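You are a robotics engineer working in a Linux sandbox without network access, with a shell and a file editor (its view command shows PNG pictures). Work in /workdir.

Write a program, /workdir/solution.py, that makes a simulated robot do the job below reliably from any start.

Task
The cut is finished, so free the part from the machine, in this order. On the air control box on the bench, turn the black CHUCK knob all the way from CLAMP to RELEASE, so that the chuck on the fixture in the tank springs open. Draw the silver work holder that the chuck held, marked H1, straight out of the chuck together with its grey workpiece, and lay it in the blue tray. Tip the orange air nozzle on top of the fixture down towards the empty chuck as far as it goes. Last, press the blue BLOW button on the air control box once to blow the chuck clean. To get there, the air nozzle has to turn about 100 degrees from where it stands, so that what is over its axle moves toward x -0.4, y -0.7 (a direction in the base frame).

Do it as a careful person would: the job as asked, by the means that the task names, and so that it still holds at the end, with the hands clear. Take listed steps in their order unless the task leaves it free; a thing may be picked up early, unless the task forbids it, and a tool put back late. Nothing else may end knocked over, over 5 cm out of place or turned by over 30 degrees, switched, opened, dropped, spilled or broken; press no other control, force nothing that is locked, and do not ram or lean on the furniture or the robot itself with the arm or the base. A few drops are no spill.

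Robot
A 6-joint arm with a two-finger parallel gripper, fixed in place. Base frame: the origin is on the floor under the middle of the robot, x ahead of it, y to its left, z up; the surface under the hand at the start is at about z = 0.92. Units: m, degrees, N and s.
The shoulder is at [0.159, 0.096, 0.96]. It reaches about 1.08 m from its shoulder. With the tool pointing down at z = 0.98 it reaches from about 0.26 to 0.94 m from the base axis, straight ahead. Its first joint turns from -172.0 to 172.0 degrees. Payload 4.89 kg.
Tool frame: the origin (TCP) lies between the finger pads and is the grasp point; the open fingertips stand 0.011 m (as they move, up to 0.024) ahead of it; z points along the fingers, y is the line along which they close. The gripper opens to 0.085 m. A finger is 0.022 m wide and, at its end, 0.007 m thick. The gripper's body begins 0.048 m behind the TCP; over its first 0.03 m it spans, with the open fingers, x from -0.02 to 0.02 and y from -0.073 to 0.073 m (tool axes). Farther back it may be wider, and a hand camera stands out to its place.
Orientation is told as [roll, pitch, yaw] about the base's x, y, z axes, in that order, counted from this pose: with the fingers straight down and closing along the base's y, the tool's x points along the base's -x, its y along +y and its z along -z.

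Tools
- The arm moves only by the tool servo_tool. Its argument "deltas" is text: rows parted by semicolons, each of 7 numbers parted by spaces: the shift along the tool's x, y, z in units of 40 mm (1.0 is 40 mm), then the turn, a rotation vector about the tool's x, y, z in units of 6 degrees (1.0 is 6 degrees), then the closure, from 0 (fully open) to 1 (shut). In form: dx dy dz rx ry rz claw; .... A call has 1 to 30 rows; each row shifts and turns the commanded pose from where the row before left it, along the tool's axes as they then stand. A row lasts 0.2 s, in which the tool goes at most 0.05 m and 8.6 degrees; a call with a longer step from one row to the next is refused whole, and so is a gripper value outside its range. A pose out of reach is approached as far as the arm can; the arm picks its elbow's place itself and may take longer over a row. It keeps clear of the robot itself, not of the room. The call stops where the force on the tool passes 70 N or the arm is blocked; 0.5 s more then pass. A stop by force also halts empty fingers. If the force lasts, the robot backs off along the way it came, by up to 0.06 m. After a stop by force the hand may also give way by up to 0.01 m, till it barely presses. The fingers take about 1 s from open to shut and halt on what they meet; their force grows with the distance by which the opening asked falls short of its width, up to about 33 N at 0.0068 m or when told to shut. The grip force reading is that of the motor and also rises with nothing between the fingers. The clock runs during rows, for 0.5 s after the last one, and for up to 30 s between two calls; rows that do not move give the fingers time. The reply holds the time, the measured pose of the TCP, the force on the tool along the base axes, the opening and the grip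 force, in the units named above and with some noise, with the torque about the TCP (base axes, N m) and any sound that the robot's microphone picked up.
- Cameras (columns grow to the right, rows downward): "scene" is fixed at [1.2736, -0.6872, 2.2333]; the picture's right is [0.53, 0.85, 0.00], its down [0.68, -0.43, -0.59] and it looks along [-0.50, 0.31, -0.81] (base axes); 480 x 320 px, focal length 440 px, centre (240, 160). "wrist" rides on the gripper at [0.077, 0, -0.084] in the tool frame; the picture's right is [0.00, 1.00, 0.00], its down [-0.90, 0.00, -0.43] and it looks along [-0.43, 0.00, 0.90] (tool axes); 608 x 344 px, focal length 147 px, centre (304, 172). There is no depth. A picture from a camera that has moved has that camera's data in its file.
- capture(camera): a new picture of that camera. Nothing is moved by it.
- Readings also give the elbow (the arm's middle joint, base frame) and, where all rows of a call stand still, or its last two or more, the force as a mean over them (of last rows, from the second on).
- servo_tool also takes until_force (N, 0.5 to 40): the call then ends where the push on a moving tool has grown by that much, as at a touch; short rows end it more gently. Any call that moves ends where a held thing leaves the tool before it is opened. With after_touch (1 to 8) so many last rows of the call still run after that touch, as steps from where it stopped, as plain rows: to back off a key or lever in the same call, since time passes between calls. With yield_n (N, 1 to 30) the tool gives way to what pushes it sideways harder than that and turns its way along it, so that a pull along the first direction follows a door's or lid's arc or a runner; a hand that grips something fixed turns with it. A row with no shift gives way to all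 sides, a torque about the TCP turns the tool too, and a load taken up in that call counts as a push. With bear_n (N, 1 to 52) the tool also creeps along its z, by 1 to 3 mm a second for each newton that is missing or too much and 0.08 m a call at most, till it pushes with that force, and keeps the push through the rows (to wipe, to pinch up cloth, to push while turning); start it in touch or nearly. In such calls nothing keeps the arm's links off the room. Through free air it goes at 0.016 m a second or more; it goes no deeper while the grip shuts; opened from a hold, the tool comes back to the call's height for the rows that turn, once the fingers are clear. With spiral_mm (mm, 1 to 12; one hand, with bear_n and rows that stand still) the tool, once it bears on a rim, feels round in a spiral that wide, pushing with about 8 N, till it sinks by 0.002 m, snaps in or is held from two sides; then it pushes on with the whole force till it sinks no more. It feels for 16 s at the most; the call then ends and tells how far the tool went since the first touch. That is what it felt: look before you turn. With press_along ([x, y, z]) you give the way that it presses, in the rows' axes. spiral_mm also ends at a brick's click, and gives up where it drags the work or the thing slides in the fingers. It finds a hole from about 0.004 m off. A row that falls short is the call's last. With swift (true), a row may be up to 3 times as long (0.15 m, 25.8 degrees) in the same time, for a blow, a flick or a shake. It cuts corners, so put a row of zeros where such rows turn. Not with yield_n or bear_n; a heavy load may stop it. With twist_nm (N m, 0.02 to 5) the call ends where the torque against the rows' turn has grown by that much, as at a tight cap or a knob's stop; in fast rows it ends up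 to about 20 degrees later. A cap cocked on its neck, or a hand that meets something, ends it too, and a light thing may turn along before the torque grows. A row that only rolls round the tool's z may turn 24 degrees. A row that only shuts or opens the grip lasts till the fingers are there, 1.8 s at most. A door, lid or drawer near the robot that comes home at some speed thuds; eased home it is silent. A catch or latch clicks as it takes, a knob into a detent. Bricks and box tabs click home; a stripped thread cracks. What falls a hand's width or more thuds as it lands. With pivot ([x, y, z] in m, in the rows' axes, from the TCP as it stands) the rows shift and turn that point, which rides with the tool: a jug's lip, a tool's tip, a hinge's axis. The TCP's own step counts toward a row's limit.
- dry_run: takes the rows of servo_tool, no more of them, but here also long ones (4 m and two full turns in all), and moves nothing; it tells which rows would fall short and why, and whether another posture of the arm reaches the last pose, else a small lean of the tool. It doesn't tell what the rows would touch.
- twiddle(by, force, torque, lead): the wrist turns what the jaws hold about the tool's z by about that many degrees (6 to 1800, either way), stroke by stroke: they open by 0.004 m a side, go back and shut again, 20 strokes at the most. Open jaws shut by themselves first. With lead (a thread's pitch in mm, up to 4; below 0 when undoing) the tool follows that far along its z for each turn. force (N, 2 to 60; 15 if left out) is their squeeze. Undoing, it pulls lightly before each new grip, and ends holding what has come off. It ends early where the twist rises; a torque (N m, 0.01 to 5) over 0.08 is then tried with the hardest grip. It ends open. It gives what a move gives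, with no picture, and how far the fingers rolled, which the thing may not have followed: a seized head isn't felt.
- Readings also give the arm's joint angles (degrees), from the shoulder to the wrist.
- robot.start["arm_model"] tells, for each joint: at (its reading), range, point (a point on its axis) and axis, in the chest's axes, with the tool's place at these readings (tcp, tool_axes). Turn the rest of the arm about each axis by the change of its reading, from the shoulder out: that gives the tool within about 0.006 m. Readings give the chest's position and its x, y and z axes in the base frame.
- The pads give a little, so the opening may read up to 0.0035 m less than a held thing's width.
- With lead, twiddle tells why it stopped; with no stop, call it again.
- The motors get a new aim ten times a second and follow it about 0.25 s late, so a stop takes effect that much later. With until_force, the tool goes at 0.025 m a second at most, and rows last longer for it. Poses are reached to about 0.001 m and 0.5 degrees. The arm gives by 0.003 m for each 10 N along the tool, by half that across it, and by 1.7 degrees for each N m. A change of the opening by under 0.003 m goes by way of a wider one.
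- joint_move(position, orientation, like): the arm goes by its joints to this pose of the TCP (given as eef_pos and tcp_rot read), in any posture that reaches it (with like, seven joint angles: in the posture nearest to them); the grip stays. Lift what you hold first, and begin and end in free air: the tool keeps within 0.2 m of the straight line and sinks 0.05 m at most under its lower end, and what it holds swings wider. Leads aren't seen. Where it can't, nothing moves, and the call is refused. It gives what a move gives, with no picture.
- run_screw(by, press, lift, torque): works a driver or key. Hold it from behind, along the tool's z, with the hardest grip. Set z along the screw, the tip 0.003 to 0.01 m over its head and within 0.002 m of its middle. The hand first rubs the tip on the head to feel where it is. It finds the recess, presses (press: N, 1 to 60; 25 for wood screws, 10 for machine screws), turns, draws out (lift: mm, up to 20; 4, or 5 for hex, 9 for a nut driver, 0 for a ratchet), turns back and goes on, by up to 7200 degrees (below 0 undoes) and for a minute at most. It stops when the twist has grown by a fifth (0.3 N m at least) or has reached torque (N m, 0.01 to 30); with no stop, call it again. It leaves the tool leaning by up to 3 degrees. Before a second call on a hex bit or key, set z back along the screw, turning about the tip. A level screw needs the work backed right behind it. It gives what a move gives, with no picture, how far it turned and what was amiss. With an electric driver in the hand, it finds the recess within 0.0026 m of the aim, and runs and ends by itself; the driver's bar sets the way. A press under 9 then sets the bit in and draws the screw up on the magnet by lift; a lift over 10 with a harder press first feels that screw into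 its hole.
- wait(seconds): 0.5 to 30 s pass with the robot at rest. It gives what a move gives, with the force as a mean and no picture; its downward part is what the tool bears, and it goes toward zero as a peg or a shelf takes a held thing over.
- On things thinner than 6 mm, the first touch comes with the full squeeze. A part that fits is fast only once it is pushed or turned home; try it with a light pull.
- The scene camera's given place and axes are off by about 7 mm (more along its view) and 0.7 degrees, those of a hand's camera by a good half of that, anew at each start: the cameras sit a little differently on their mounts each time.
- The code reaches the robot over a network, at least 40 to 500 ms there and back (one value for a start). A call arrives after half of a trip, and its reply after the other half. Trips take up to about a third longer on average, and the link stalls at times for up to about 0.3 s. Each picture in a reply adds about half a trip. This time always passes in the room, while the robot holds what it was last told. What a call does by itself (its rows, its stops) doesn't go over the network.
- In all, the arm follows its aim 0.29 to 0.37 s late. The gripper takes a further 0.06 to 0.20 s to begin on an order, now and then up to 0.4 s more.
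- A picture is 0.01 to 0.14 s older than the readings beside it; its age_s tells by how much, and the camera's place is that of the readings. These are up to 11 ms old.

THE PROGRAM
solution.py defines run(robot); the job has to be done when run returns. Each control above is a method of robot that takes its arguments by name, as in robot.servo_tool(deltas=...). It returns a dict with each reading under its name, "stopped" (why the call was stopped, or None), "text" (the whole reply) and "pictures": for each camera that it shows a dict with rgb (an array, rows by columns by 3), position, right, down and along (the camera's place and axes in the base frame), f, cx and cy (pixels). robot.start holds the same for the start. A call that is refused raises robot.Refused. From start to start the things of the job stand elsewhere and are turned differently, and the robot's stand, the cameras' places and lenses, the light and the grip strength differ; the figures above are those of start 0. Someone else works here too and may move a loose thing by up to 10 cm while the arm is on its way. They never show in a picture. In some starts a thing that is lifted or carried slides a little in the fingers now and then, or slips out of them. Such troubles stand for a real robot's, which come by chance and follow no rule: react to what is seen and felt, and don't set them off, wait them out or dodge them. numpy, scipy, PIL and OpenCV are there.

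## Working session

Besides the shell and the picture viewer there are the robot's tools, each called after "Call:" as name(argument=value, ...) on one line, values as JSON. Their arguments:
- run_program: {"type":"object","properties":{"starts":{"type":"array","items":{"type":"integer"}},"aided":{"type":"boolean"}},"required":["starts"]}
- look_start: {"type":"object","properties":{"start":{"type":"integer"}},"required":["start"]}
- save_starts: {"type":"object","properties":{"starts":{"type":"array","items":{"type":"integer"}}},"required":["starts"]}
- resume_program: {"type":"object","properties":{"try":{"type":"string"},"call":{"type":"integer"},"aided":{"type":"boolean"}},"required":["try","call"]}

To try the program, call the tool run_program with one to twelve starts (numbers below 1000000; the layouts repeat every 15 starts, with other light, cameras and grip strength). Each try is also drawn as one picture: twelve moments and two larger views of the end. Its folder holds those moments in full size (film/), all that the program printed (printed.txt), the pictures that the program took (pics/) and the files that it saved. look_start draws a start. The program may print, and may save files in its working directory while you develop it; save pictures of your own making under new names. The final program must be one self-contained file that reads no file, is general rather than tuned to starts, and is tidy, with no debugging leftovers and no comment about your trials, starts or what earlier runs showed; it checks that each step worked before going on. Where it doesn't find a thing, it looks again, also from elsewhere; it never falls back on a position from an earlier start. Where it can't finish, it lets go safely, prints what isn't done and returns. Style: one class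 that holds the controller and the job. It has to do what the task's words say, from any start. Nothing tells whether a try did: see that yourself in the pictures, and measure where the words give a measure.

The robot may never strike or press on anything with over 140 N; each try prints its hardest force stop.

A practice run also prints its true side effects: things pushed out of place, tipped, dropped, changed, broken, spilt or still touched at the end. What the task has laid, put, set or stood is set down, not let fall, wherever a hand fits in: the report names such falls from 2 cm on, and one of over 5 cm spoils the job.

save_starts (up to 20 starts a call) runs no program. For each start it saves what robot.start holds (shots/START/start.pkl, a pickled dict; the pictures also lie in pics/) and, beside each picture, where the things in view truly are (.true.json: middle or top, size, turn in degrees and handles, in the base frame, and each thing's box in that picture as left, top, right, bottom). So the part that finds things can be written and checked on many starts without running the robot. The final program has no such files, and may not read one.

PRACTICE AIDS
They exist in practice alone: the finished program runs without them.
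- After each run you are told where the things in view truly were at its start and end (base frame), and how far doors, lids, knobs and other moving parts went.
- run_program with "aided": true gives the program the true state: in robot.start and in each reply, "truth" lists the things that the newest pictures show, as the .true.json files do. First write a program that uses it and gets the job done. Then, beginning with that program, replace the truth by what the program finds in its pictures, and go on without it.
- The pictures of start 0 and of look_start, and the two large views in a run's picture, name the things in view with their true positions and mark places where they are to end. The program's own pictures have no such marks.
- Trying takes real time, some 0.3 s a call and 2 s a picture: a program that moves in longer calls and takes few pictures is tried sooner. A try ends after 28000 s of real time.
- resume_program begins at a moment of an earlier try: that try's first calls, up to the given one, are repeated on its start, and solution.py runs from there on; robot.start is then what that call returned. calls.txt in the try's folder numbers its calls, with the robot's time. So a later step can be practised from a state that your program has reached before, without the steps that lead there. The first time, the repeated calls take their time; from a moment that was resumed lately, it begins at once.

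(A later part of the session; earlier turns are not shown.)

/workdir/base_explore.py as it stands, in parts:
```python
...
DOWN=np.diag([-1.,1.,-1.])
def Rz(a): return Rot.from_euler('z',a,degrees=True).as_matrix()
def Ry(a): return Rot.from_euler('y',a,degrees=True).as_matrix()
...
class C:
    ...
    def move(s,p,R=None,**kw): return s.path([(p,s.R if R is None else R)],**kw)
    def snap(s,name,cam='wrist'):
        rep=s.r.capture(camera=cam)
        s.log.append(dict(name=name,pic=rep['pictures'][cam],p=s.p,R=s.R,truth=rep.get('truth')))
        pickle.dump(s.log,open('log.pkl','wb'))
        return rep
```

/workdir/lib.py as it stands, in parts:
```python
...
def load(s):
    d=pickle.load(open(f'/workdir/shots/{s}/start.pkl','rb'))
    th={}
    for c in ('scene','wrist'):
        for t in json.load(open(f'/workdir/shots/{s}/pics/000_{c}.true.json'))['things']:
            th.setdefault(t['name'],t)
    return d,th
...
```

View /workdir/pics/a.png

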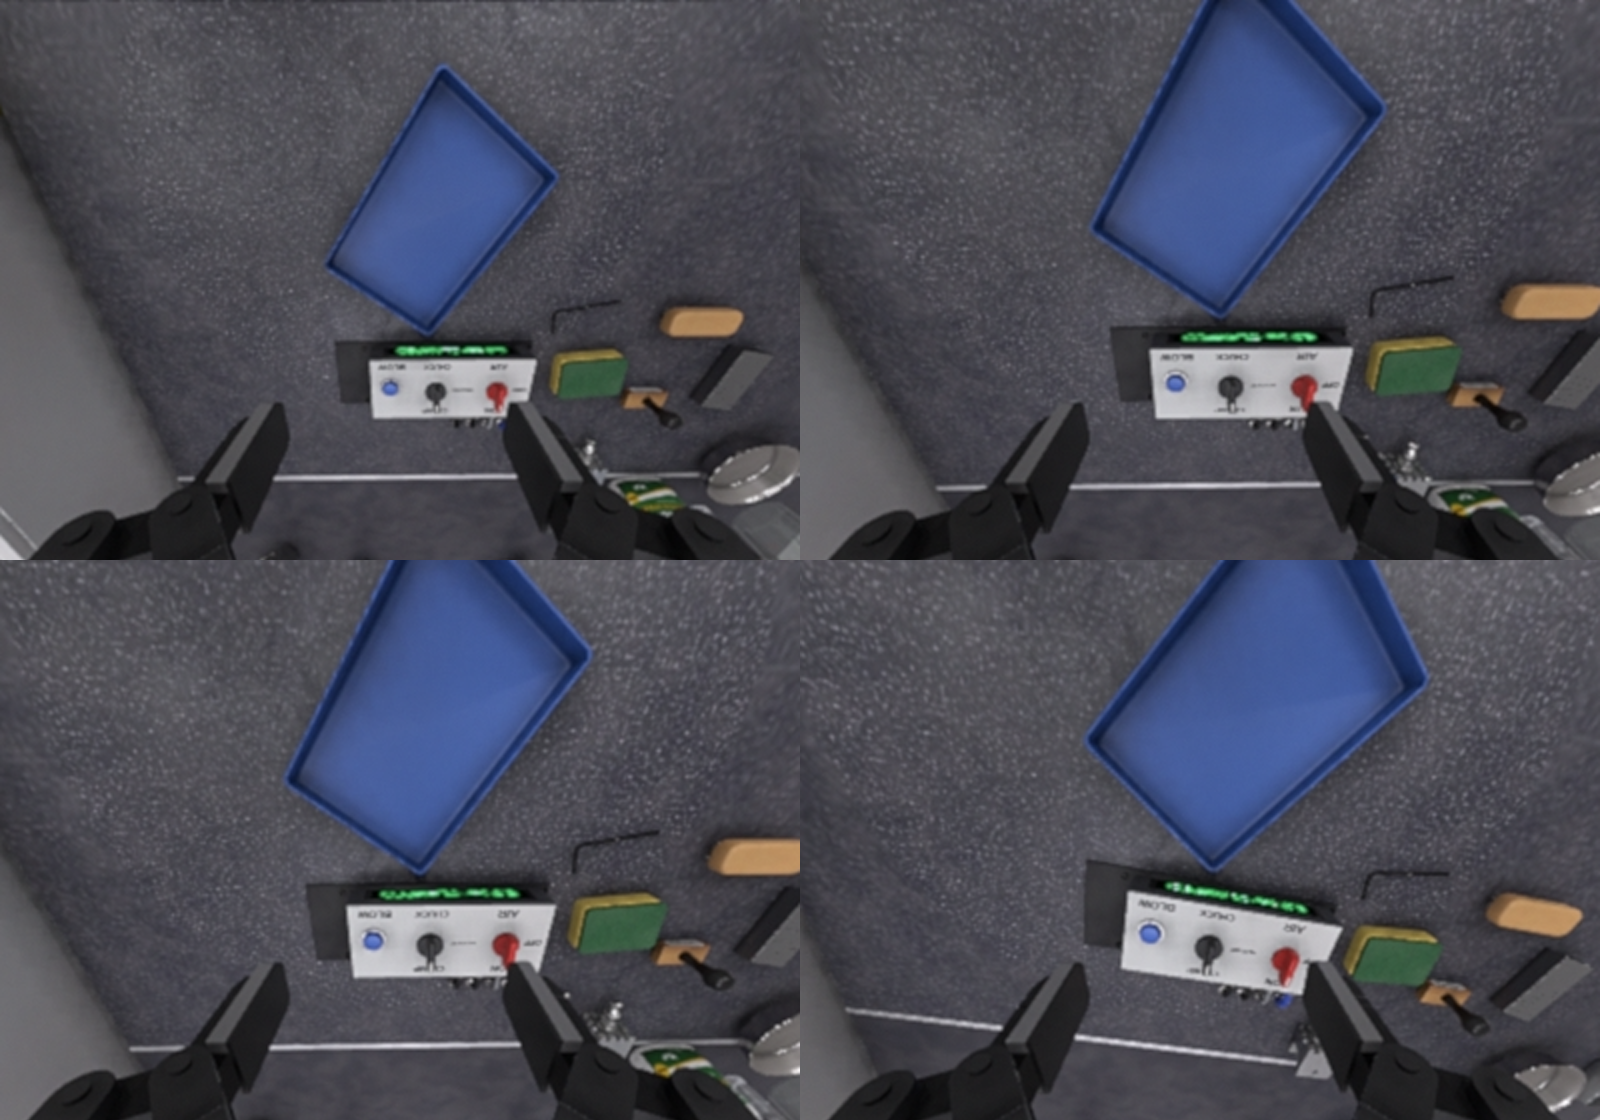

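View /workdir/pics/b.png

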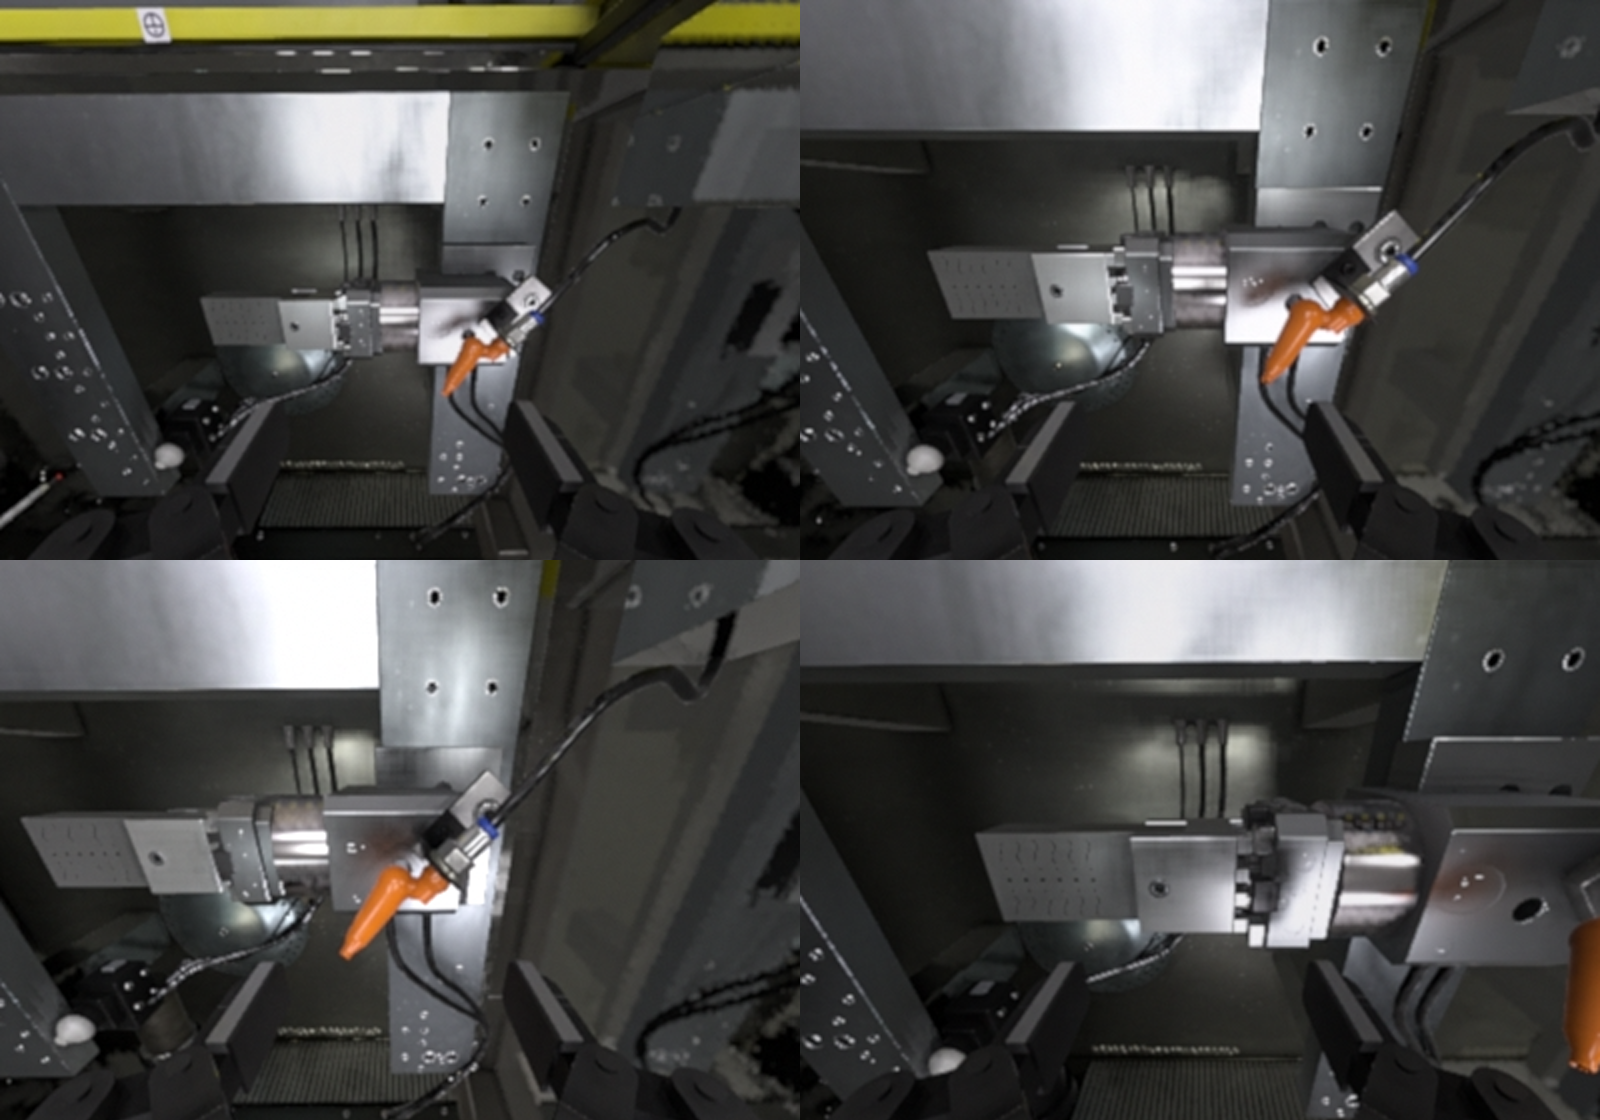

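View /workdir/pics/c.png

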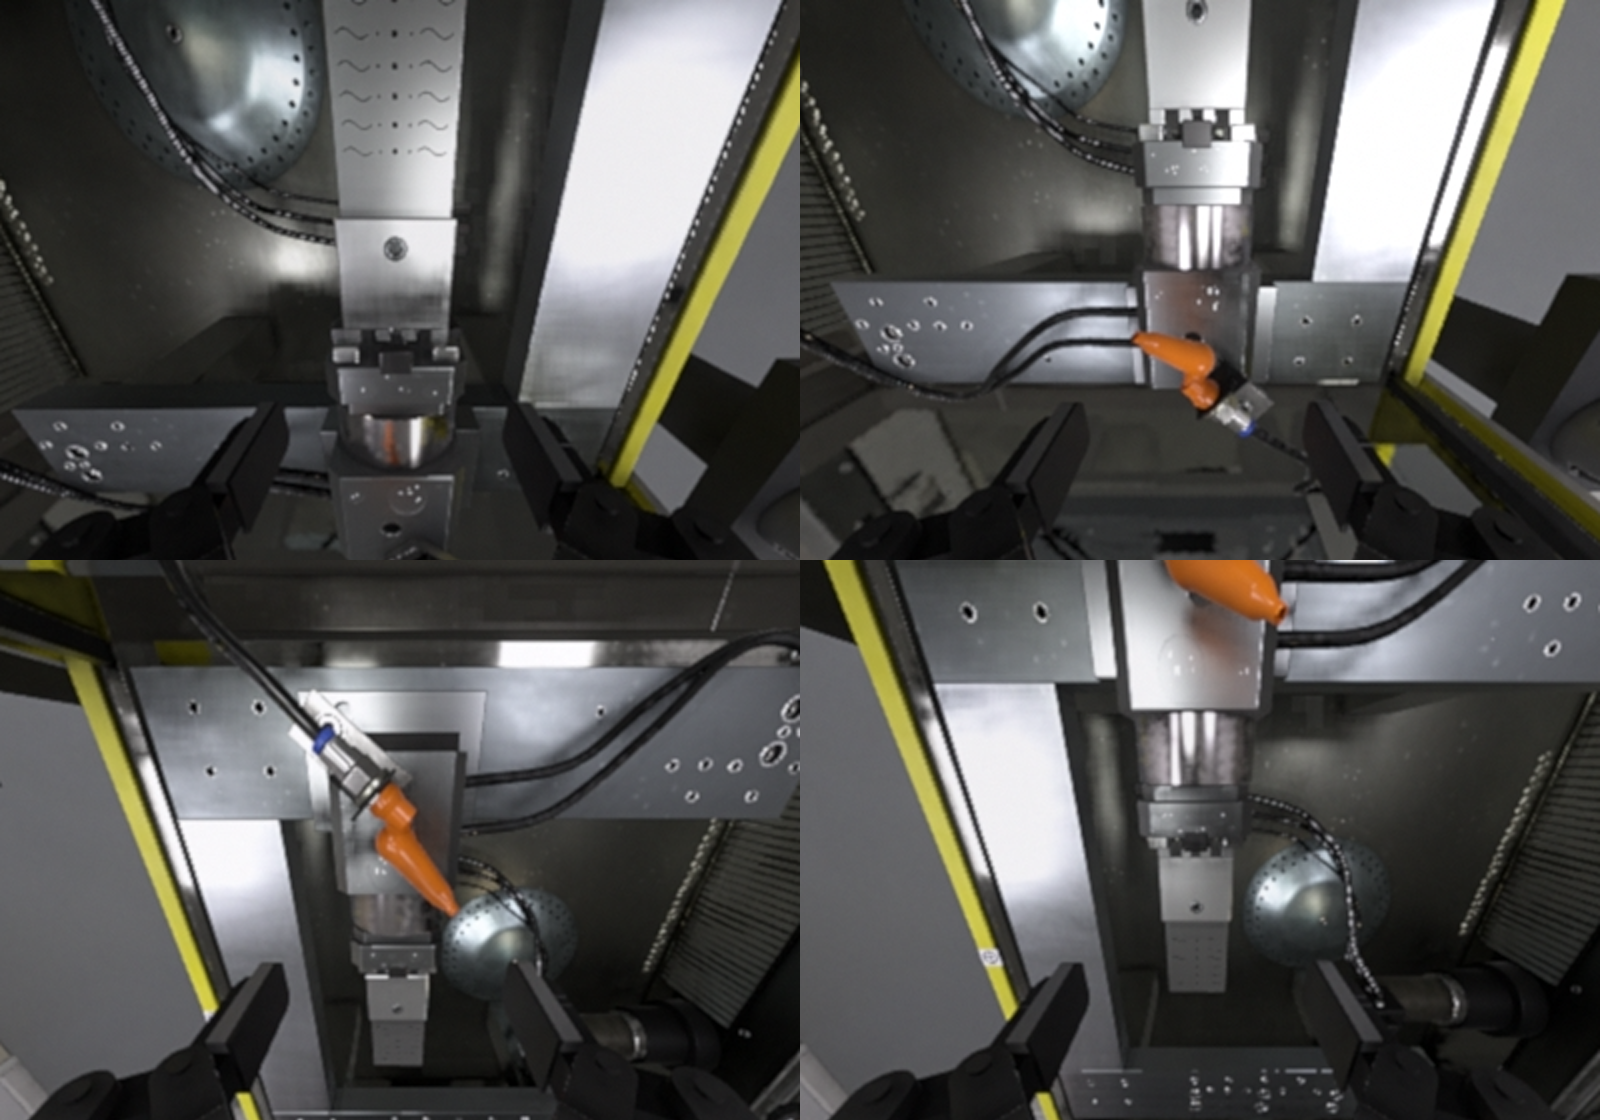

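```bash
cd /workdir; cat base_explore.py > solution.py; cat >> solution.py <<'E'
def run(robot):
    c=C(robot)
    th={t['name']:t for t in robot.start['truth']}
    h=th['work holder']; yaw=((h['yaw']+146)+180)%360-180
    o=np.array(h['centre']); o[2]=0; M=Rz(yaw)
    W=lambda x,y,z:o+M@np.array([x,y,z])
    def O(az,t=0,roll=0): return M@Rz(az)@Ry(-t)@DOWN@Rz(roll)
    c.move(W(-.15,.7,1.26),O(0))
    c.move(W(.10,.864,1.10),O(0)); c.snap('box1')
    c.move(W(.149,.864,1.02),O(0)); c.snap('box2')
    c.move(W(.19,.864,1.015),O(0)); c.snap('box3')
    c.move(W(.149,.864,1.03),O(90)); c.move(W(.149,.864,1.0),O(90)); c.snap('box4')
    c.move(W(.149,.864,1.02),O(90,30)); c.snap('box5'); c.snap('s5','scene')
    c.move(W(.149,.864,1.03),O(45,30)); c.snap('box6')
    c.move(W(.149,.864,1.02),O(0,35)); c.snap('box7'); c.snap('s7','scene')
    c.move(W(.149,.864,1.04),O(-60,0)); c.snap('box8')
    c.move(W(.149,.864,1.04),O(0),claw=.6)
    c.move(W(.149,.864,1.007),O(0),until_force=5); c.snap('k0')
    c.move(c.p,claw=1); c.snap('k1')
    for a in range(10,101,10):
        r=c.move(W(.149,.864,1.007),O(a),turn=5,hold=2,twist_nm=.8); print(r['text'])
    c.snap('k2')
    c.move(c.p,claw=.6)
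    c.move(W(.149,.864,1.04),O(90),claw=0); c.snap('k3')
    c.move(W(.10,.864,1.05),O(0,25)); c.snap('k4')
    c.move(W(-.1,.6,1.24),M@DOWN)
    c.move(W(-.05,.06,1.24),M@DOWN); c.snap('fix0')
    c.move(W(.02,.12,1.05),M@DOWN); c.snap('fix3')
    c.move(W(-.03,.11,1.04),O(15,45)); c.snap('fix4'); c.snap('s8','scene')
    c.move(W(-.03,-.02,1.0),O(0,40)); c.snap('fix4b')
    c.move(W(0,.02,1.06),O(90))
    c.move(W(0,.12,1.05),O(90)); c.snap('fix6')
    c.move(W(0,.08,1.05),O(90,35)); c.snap('fix7')
    c.move(W(0,.02,1.05),O(90))
    c.move(W(0,.02,.99),O(90)); c.snap('fix5')
E
```

```text
(no output)
```

Call:
run_program(starts=[9], aided=true)

```text
start 9: the program ran to its end; ended at 93 s after 59 calls; force stops 0; side effects: none; picture: runs/004_start9/film.png
truly, at the start (base frame, m): chuck valve middle [0.307, 0.762, 0.982], turned to 90.0 degrees (shut 0.0, open 90.0); work holder middle [0.812, 0.045, 0.915], turned -101.0 degrees; finished parts tray top [0.148, 0.511, 0.923], turned -111.0 degrees; air nozzle middle [0.737, 0.13, 0.994], turned to 0.0 degrees (shut 0.0, open 100.0); blow button middle [0.347, 0.709, 0.977], slid to -0.0 (shut 0.0, open 0.005)
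truly, at the end (base frame, m): chuck valve middle [0.306, 0.762, 0.982], turned to -0.0 degrees (shut 0.0, open 90.0); work holder middle [0.815, 0.042, 0.913], turned -47.0 degrees; finished parts tray top [0.148, 0.511, 0.923], turned -111.0 degrees; air nozzle middle [0.737, 0.13, 0.994], turned to 0.0 degrees (shut 0.0, open 100.0); blow button middle [0.347, 0.709, 0.977], slid to -0.0 (shut 0.0, open 0.005); chuck middle [0.782, 0.075, 0.915], turned to -0.0 degrees (shut 0.0, open 360.0); clamp screw middle [0.843, 0.014, 0.926], turned to 0.0 degrees (shut 0.0, open 180.0); metal workpiece middle [0.869, -0.012, 0.903], turned -47.0 degrees
truly, parts that move: chuck valve turns from 0 (shut) to 90 (open) degrees: 90 at the start, -0 to 90 on the way, -0 at the end; air nozzle turns from 0 (shut) to 100 (open) degrees: 0 at the start, 0 to 0 on the way, 0 at the end; blow button slides from 0 (shut) to 5 (open) mm: -0 at the start, -0 to -0 on the way, -0 at the end; air supply valve turns from 0 (shut) to 90 (open) degrees: 90 at the start, 90 to 90 on the way, 90 at the end; top drawer slides from 0 (shut) to 420 (open) mm: 0 at the start, 0 to 0 on the way, 0 at the end; clamp screw turns from 0 (shut) to 180 (open) degrees: 180 at the start, 0 to 180 on the way, 0 at the end; chuck turns from 0 (shut) to 360 (open) degrees: -0 at the start, -0 to -0 on the way, -0 at the end
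0.0001], [0.0, 1.0, 0.0007], [-0.0001, -0.0007, 1.0]]
mv [0.3056 0.7614 1.0072] err [-0.0001  0.0002  0.0002] [-0.08  0.06 -0.7 ] F [0.1, 0.3, 1.1] T [0.03, -0.01, 0.01] w 0.0342 0.0 None [] [62.5, 44.5, 0.0, 47.5, 91.9, 90.1, -81.4] t 58.4
mv [0.3064 0.7613 1.04  ] err [ 0.0005  0.0049 -0.0029] [1.2  0.09 1.89] F [0.1, 0.2, -0.3] T [-0.01, 0.02, 0.01] w 0.0852 0.1 None [] [62.4, 44.4, 0.0, 43.6, 89.0, 89.3, -74.6] t 59.8
mv [0.2718 0.7267 1.05  ] err [-0.0004 -0.0004  0.0004] [-0.02  0.4   0.03] F [-0.4, -0.4, -1.3] T [0.01, -0.02, 0.01] w 0.0852 0.0 None [] [66.3, 26.2, 0.0, 80.2, 129.7, 98.5, 19.6] t 63.8
mv [0.317  0.3986 1.24  ] err [-0.0007  0.0004 -0.0013] [ 0.35 -0.21  0.  ] F [0.1, -0.8, 0.0] T [0.03, -0.02, 0.0] w 0.0852 0.1 None [] [40.8, -3.6, 0.0, 79.4, 76.2, 89.8, -4.2] t 67.4
mv [0.7342 0.0521 1.24  ] err [-0.002  -0.0011  0.0041] [-0.21 -0.21 -0.4 ] F [0.3, -0.6, 0.4] T [-0.01, 0.0, 0.0] w 0.0852 0.2 None [] [-7.0, 27.7, 0.0, 39.9, 67.8, 90.2, -51.7] t 71.2
mv [0.7413 0.144  1.05  ] err [-0.0006 -0.0003 -0.0011] [-0.35  0.21  0.1 ] F [-0.1, 0.3, -0.1] T [0.01, 0.0, 0.01] w 0.0852 0.0 None [] [0.9, 27.2, 0.0, 69.6, 96.6, 90.3, -44.2] t 74.0
mv [0.713  0.1016 1.04  ] err [ 0.0009 -0.0002  0.0007] [ 0.03 -0.34  0.12] F [1.1, -0.3, 0.2] T [0.04, -0.01, 0.02] w 0.0852 0.1 None [] [-18.3, 14.6, 0.0, 102.7, 129.0, 46.1, -73.8] t 76.7
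mv [0.8049 0.0096 1.    ] err [-0.0009 -0.0003 -0.0006] [0.34 0.2  0.32] F [-0.3, -0.9, -0.6] T [0.01, -0.03, 0.01] w 0.0852 0.0 None [] [-21.2, 26.5, 0.0, 91.9, 136.7, 53.7, -60.3] t 79.5
mv [0.7979 0.0591 1.06  ] err [ 0.0002  0.0012 -0.0001] [-0.14  0.   -0.3 ] F [-0.5, 0.3, -0.6] T [-0.04, 0.0, -0.01] w 0.0852 0.0 None [] [-5.7, 33.9, 0.0, 57.8, 91.6, 90.1, -140.4] t 83.7
mv [0.7271 0.1299 1.05  ] err [ 0.0009 -0.0002 -0.001 ] [-0.21  0.07  0.1 ] F [0.0, -0.1, 0.3] T [0.03, 0.0, -0.01] w 0.0852 0.2 None [] [-0.3, 25.0, 0.0, 73.0, 97.9, 90.2, -135.4] t 85.3
mv [0.7554 0.1016 1.05  ] err [-0.0005  0.      0.0008] [ 0.03 -0.32 -0.17] F [-0.3, 0.4, 0.5] T [-0.04, -0.03, 0.03] w 0.0852 0.0 None [] [-9.5, 45.5, 0.0, 38.6, 54.7, 70.4, -149.6] t 87.9
mv [0.7979 0.0591 1.05  ] err [-0.0005  0.0002 -0.0003] [ 0.35  0.35 -0.  ] F [0.8, 0.0, 1.4] T [-0.02, 0.05, 0.02] w 0.0852 0.1 None [] [-6.0, 34.0, 0.0, 58.9, 92.5, 89.7, -140.9] t 90.8
mv [0.7979 0.0591 0.99  ] err [ 0.0008 -0.0009  0.0008] [-0.35 -0.07 -0.  ] F [-0.1, -0.8, -0.1] T [0.0, 0.02, 0.01] w 0.0852 0.0 None [] [-5.8, 35.0, 0.0, 66.1, 101.2, 90.4, -140.8] t 92.2
```

```bash
cd /workdir; grep -v -e '^chest' -e '^elbow' -e '^eef' -e '^tcp' -e '^t:' -e '^wrist' -e '^width' -e '^grip_f' -e '^joint ang' runs/004_start9/printed.txt | cut -c1-175 | sed -n 10,50p; cat > show.py <<'E'
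import pickle,cv2,numpy as np,sys
def m(run,names,f,k=2,box=(104,504,0,280),cols=2):
    L=pickle.load(open(f'runs/{run}/log.pkl','rb'))
    D={l['name']:l['pic']['rgb'] for l in L}
    ims=[cv2.resize(D[n][box[2]:box[3],box[0]:box[1]],None,fx=k,fy=k,interpolation=cv2.INTER_CUBIC) for n in names]
    cv2.imwrite(f,np.vstack([np.hstack(ims[i:i+cols]) for i in range(0,len(ims),cols)])[:,:,::-1])
E
python3 -c "
from show import *
m('004_start9',['box2','box3','box4','box5','box7','k1','k2','k3','k4'],'pics/a.png',2.5,(204,404,70,250),3)
m('004_start9',['fix4','fix4b','fix7','fix5'],'pics/b.png',2,(124,484,20,270))
m('004_start9',['s5','s7','s8'],'pics/c.png',1,(0,480,0,320),3)
"
```

```text
mv [0.3064 0.7613 1.04  ] err [-0.0001  0.0004 -0.0004] [-0.05 -0.19 -0.4 ] F [-0.3, 0.0, -0.2] T [0.0, 0.0, -0.01] w 0.0849 0.1 None [] [62.5, 44.5, 0.0, 42.8, 87.3, 90.2, 77
mv [0.3064 0.7613 1.04  ] err [ 0.0006 -0.0006  0.0008] [ 0.28 -0.14  0.2 ] F [0.1, -1.0, -0.2] T [-0.02, -0.02, 0.02] w 0.0345 0.1 None [] [62.4, 44.1, 0.0, 43.4, 87.7, 90.0,
mv [0.3064 0.7613 1.007 ] err [-0.0003 -0.0003  0.0001] [-0.35  0.07  0.1 ] F [-0.2, 0.1, 1.2] T [-0.02, 0.01, 0.01] w 0.0345 0.1 None [] [62.5, 44.6, 0.0, 47.3, 91.6, 90.1, 1
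mv [0.3061 0.761  1.0071] err [ 0.0004 -0.0003  0.0002] [ 0.07 -0.07  0.  ] F [1.9, -1.9, -0.2] T [-0.03, 0.08, -0.03] w 0.0086 20.6 None [] [62.5, 44.5, 0.0, 47.3, 91.6, 90.1
mv [0.3064 0.7613 1.007 ] err [ 0.0001 -0.0006  0.0003] [-0.22  0.03 -0.7 ] F [1.6, -4.9, 3.1] T [-0.2, 0.04, -0.29] w 0.009 20.5 None [] [62.5, 44.5, 0.0, 47.4, 91.7, 90.1, 8
mean force: [1.62, -4.9, 1.35]
joints allow a turn about the tool's z of: [160.0, -180.0]
mv [0.3064 0.7613 1.007 ] err [-0.     -0.0006  0.0003] [-0.18 -0.14  0.1 ] F [1.8, -9.2, 2.2] T [0.04, -0.24, -0.26] w 0.009 21.4 None [] [62.5, 44.5, 0.0, 47.6, 91.9, 90.2, 
mean force: [3.07, -7.52, 1.85]
joints allow a turn about the tool's z of: [170.0, -170.0]
mv [0.3064 0.7613 1.007 ] err [ 0.0001 -0.0007  0.0002] [ 0.15  0.17 -0.2 ] F [2.1, -9.0, 2.3] T [-0.38, 0.05, -0.2] w 0.009 20.6 None [] [62.4, 44.3, 0.0, 47.9, 92.2, 89.8, -
mean force: [2.36, -8.6, 2.29]
joints allow a turn about the tool's z of: [180.0, -160.0]
mv [0.3064 0.7613 1.007 ] err [-0.     -0.0006  0.0002] [0.  0.  0.2] F [1.1, -9.9, 1.2] T [-0.05, -0.12, -0.26] w 0.009 20.5 None [] [62.4, 44.4, 0.0, 47.7, 92.0, 90.0, -22.8
mean force: [2.08, -9.69, 2.13]
joints allow a turn about the tool's z of: [190.0, -150.0]
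mv [0.3064 0.7613 1.007 ] err [-0.     -0.0006  0.0002] [-0.1  -0.01 -0.  ] F [2.1, -12.5, 4.7] T [-0.54, -0.03, -0.27] w 0.009 20.7 None [] [62.5, 44.4, 0.0, 47.7, 92.0, 90.1
mean force: [2.64, -12.97, 4.04]
joints allow a turn about the tool's z of: [200.0, -140.0]
mv [0.3064 0.7613 1.007 ] err [-0.0001 -0.0005  0.0002] [-0.07 -0.12  0.1 ] F [1.8, -16.7, 4.8] T [-0.33, -0.06, -0.25] w 0.009 20.9 None [] [62.5, 44.5, 0.0, 47.6, 92.0, 90.2
mean force: [1.2, -16.73, 4.07]
joints allow a turn about the tool's z of: [210.0, -130.0]
mv [0.3064 0.7613 1.007 ] err [-0.     -0.0005  0.0002] [-0.18  0.14 -0.1 ] F [0.7, -16.7, 4.5] T [-0.43, -0.06, -0.3] w 0.009 20.9 None [] [62.4, 44.6, 0.0, 47.3, 91.7, 90.0,
mean force: [1.38, -16.77, 4.35]
joints allow a turn about the tool's z of: [220.0, -120.0]
mv [0.3064 0.7613 1.007 ] err [-0.0001 -0.0005  0.0002] [-0.22 -0.03  0.2 ] F [1.8, -17.0, 5.7] T [-0.28, -0.05, -0.21] w 0.009 20.4 None [] [62.5, 44.6, 0.0, 47.4, 91.7, 90.1
mean force: [1.47, -16.87, 6.04]
joints allow a turn about the tool's z of: [230.0, -110.0]
mv [0.3064 0.7613 1.007 ] err [-0.0001 -0.0005  0.0002] [-0.21 -0.07 -0.4 ] F [0.9, -19.0, 7.5] T [-0.46, -0.03, -0.26] w 0.009 20.6 None [] [62.5, 44.6, 0.0, 47.4, 91.8, 90.1
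mean force: [0.03, -18.92, 6.44]
joints allow a turn about the tool's z of: [240.0, -100.0]
heard: click
mv [0.3064 0.7613 1.007 ] err [-0.0008  0.0001  0.0002] [-0.06 -0.08 -0.4 ] F [-1.5, -18.6, 6.0] T [-0.5, -0.06, -0.52] w 0.0128 20.8 None [] [62.5, 44.6, 0.0, 47.4, 91.9, 90.
mean force: [-0.28, -18.36, 6.87]
joints allow a turn about the tool's z of: [250.0, -90.0]
mv [0.3056 0.7614 1.0072] err [-0.0001  0.0002  0.0002] [-0.08  0.06 -0.7 ] F [0.1, 0.3, 1.1] T [0.03, -0.01, 0.01] w 0.0342 0.0 None [] [62.5, 44.5, 0.0, 47.5, 91.9, 90.1, -8
mv [0.3064 0.7613 1.04  ] err [ 0.0005  0.0049 -0.0029] [1.2  0.09 1.89] F [0.1, 0.2, -0.3] T [-0.01, 0.02, 0.01] w 0.0852 0.1 None [] [62.4, 44.4, 0.0, 43.6, 89.0, 89.3, -74.
mv [0.2718 0.7267 1.05  ] err [-0.0004 -0.0004  0.0004] [-0.02  0.4   0.03] F [-0.4, -0.4, -1.3] T [0.01, -0.02, 0.01] w 0.0852 0.0 None [] [66.3, 26.2, 0.0, 80.2, 129.7, 98.5
mv [0.317  0.3986 1.24  ] err [-0.0007  0.0004 -0.0013] [ 0.35 -0.21  0.  ] F [0.1, -0.8, 0.0] T [0.03, -0.02, 0.0] w 0.0852 0.1 None [] [40.8, -3.6, 0.0, 79.4, 76.2, 89.8, -4
mv [0.7342 0.0521 1.24  ] err [-0.002  -0.0011  0.0041] [-0.21 -0.21 -0.4 ] F [0.3, -0.6, 0.4] T [-0.01, 0.0, 0.0] w 0.0852 0.2 None [] [-7.0, 27.7, 0.0, 39.9, 67.8, 90.2, -51
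mv [0.7413 0.144  1.05  ] err [-0.0006 -0.0003 -0.0011] [-0.35  0.21  0.1 ] F [-0.1, 0.3, -0.1] T [0.01, 0.0, 0.01] w 0.0852 0.0 None [] [0.9, 27.2, 0.0, 69.6, 96.6, 90.3, -44
```

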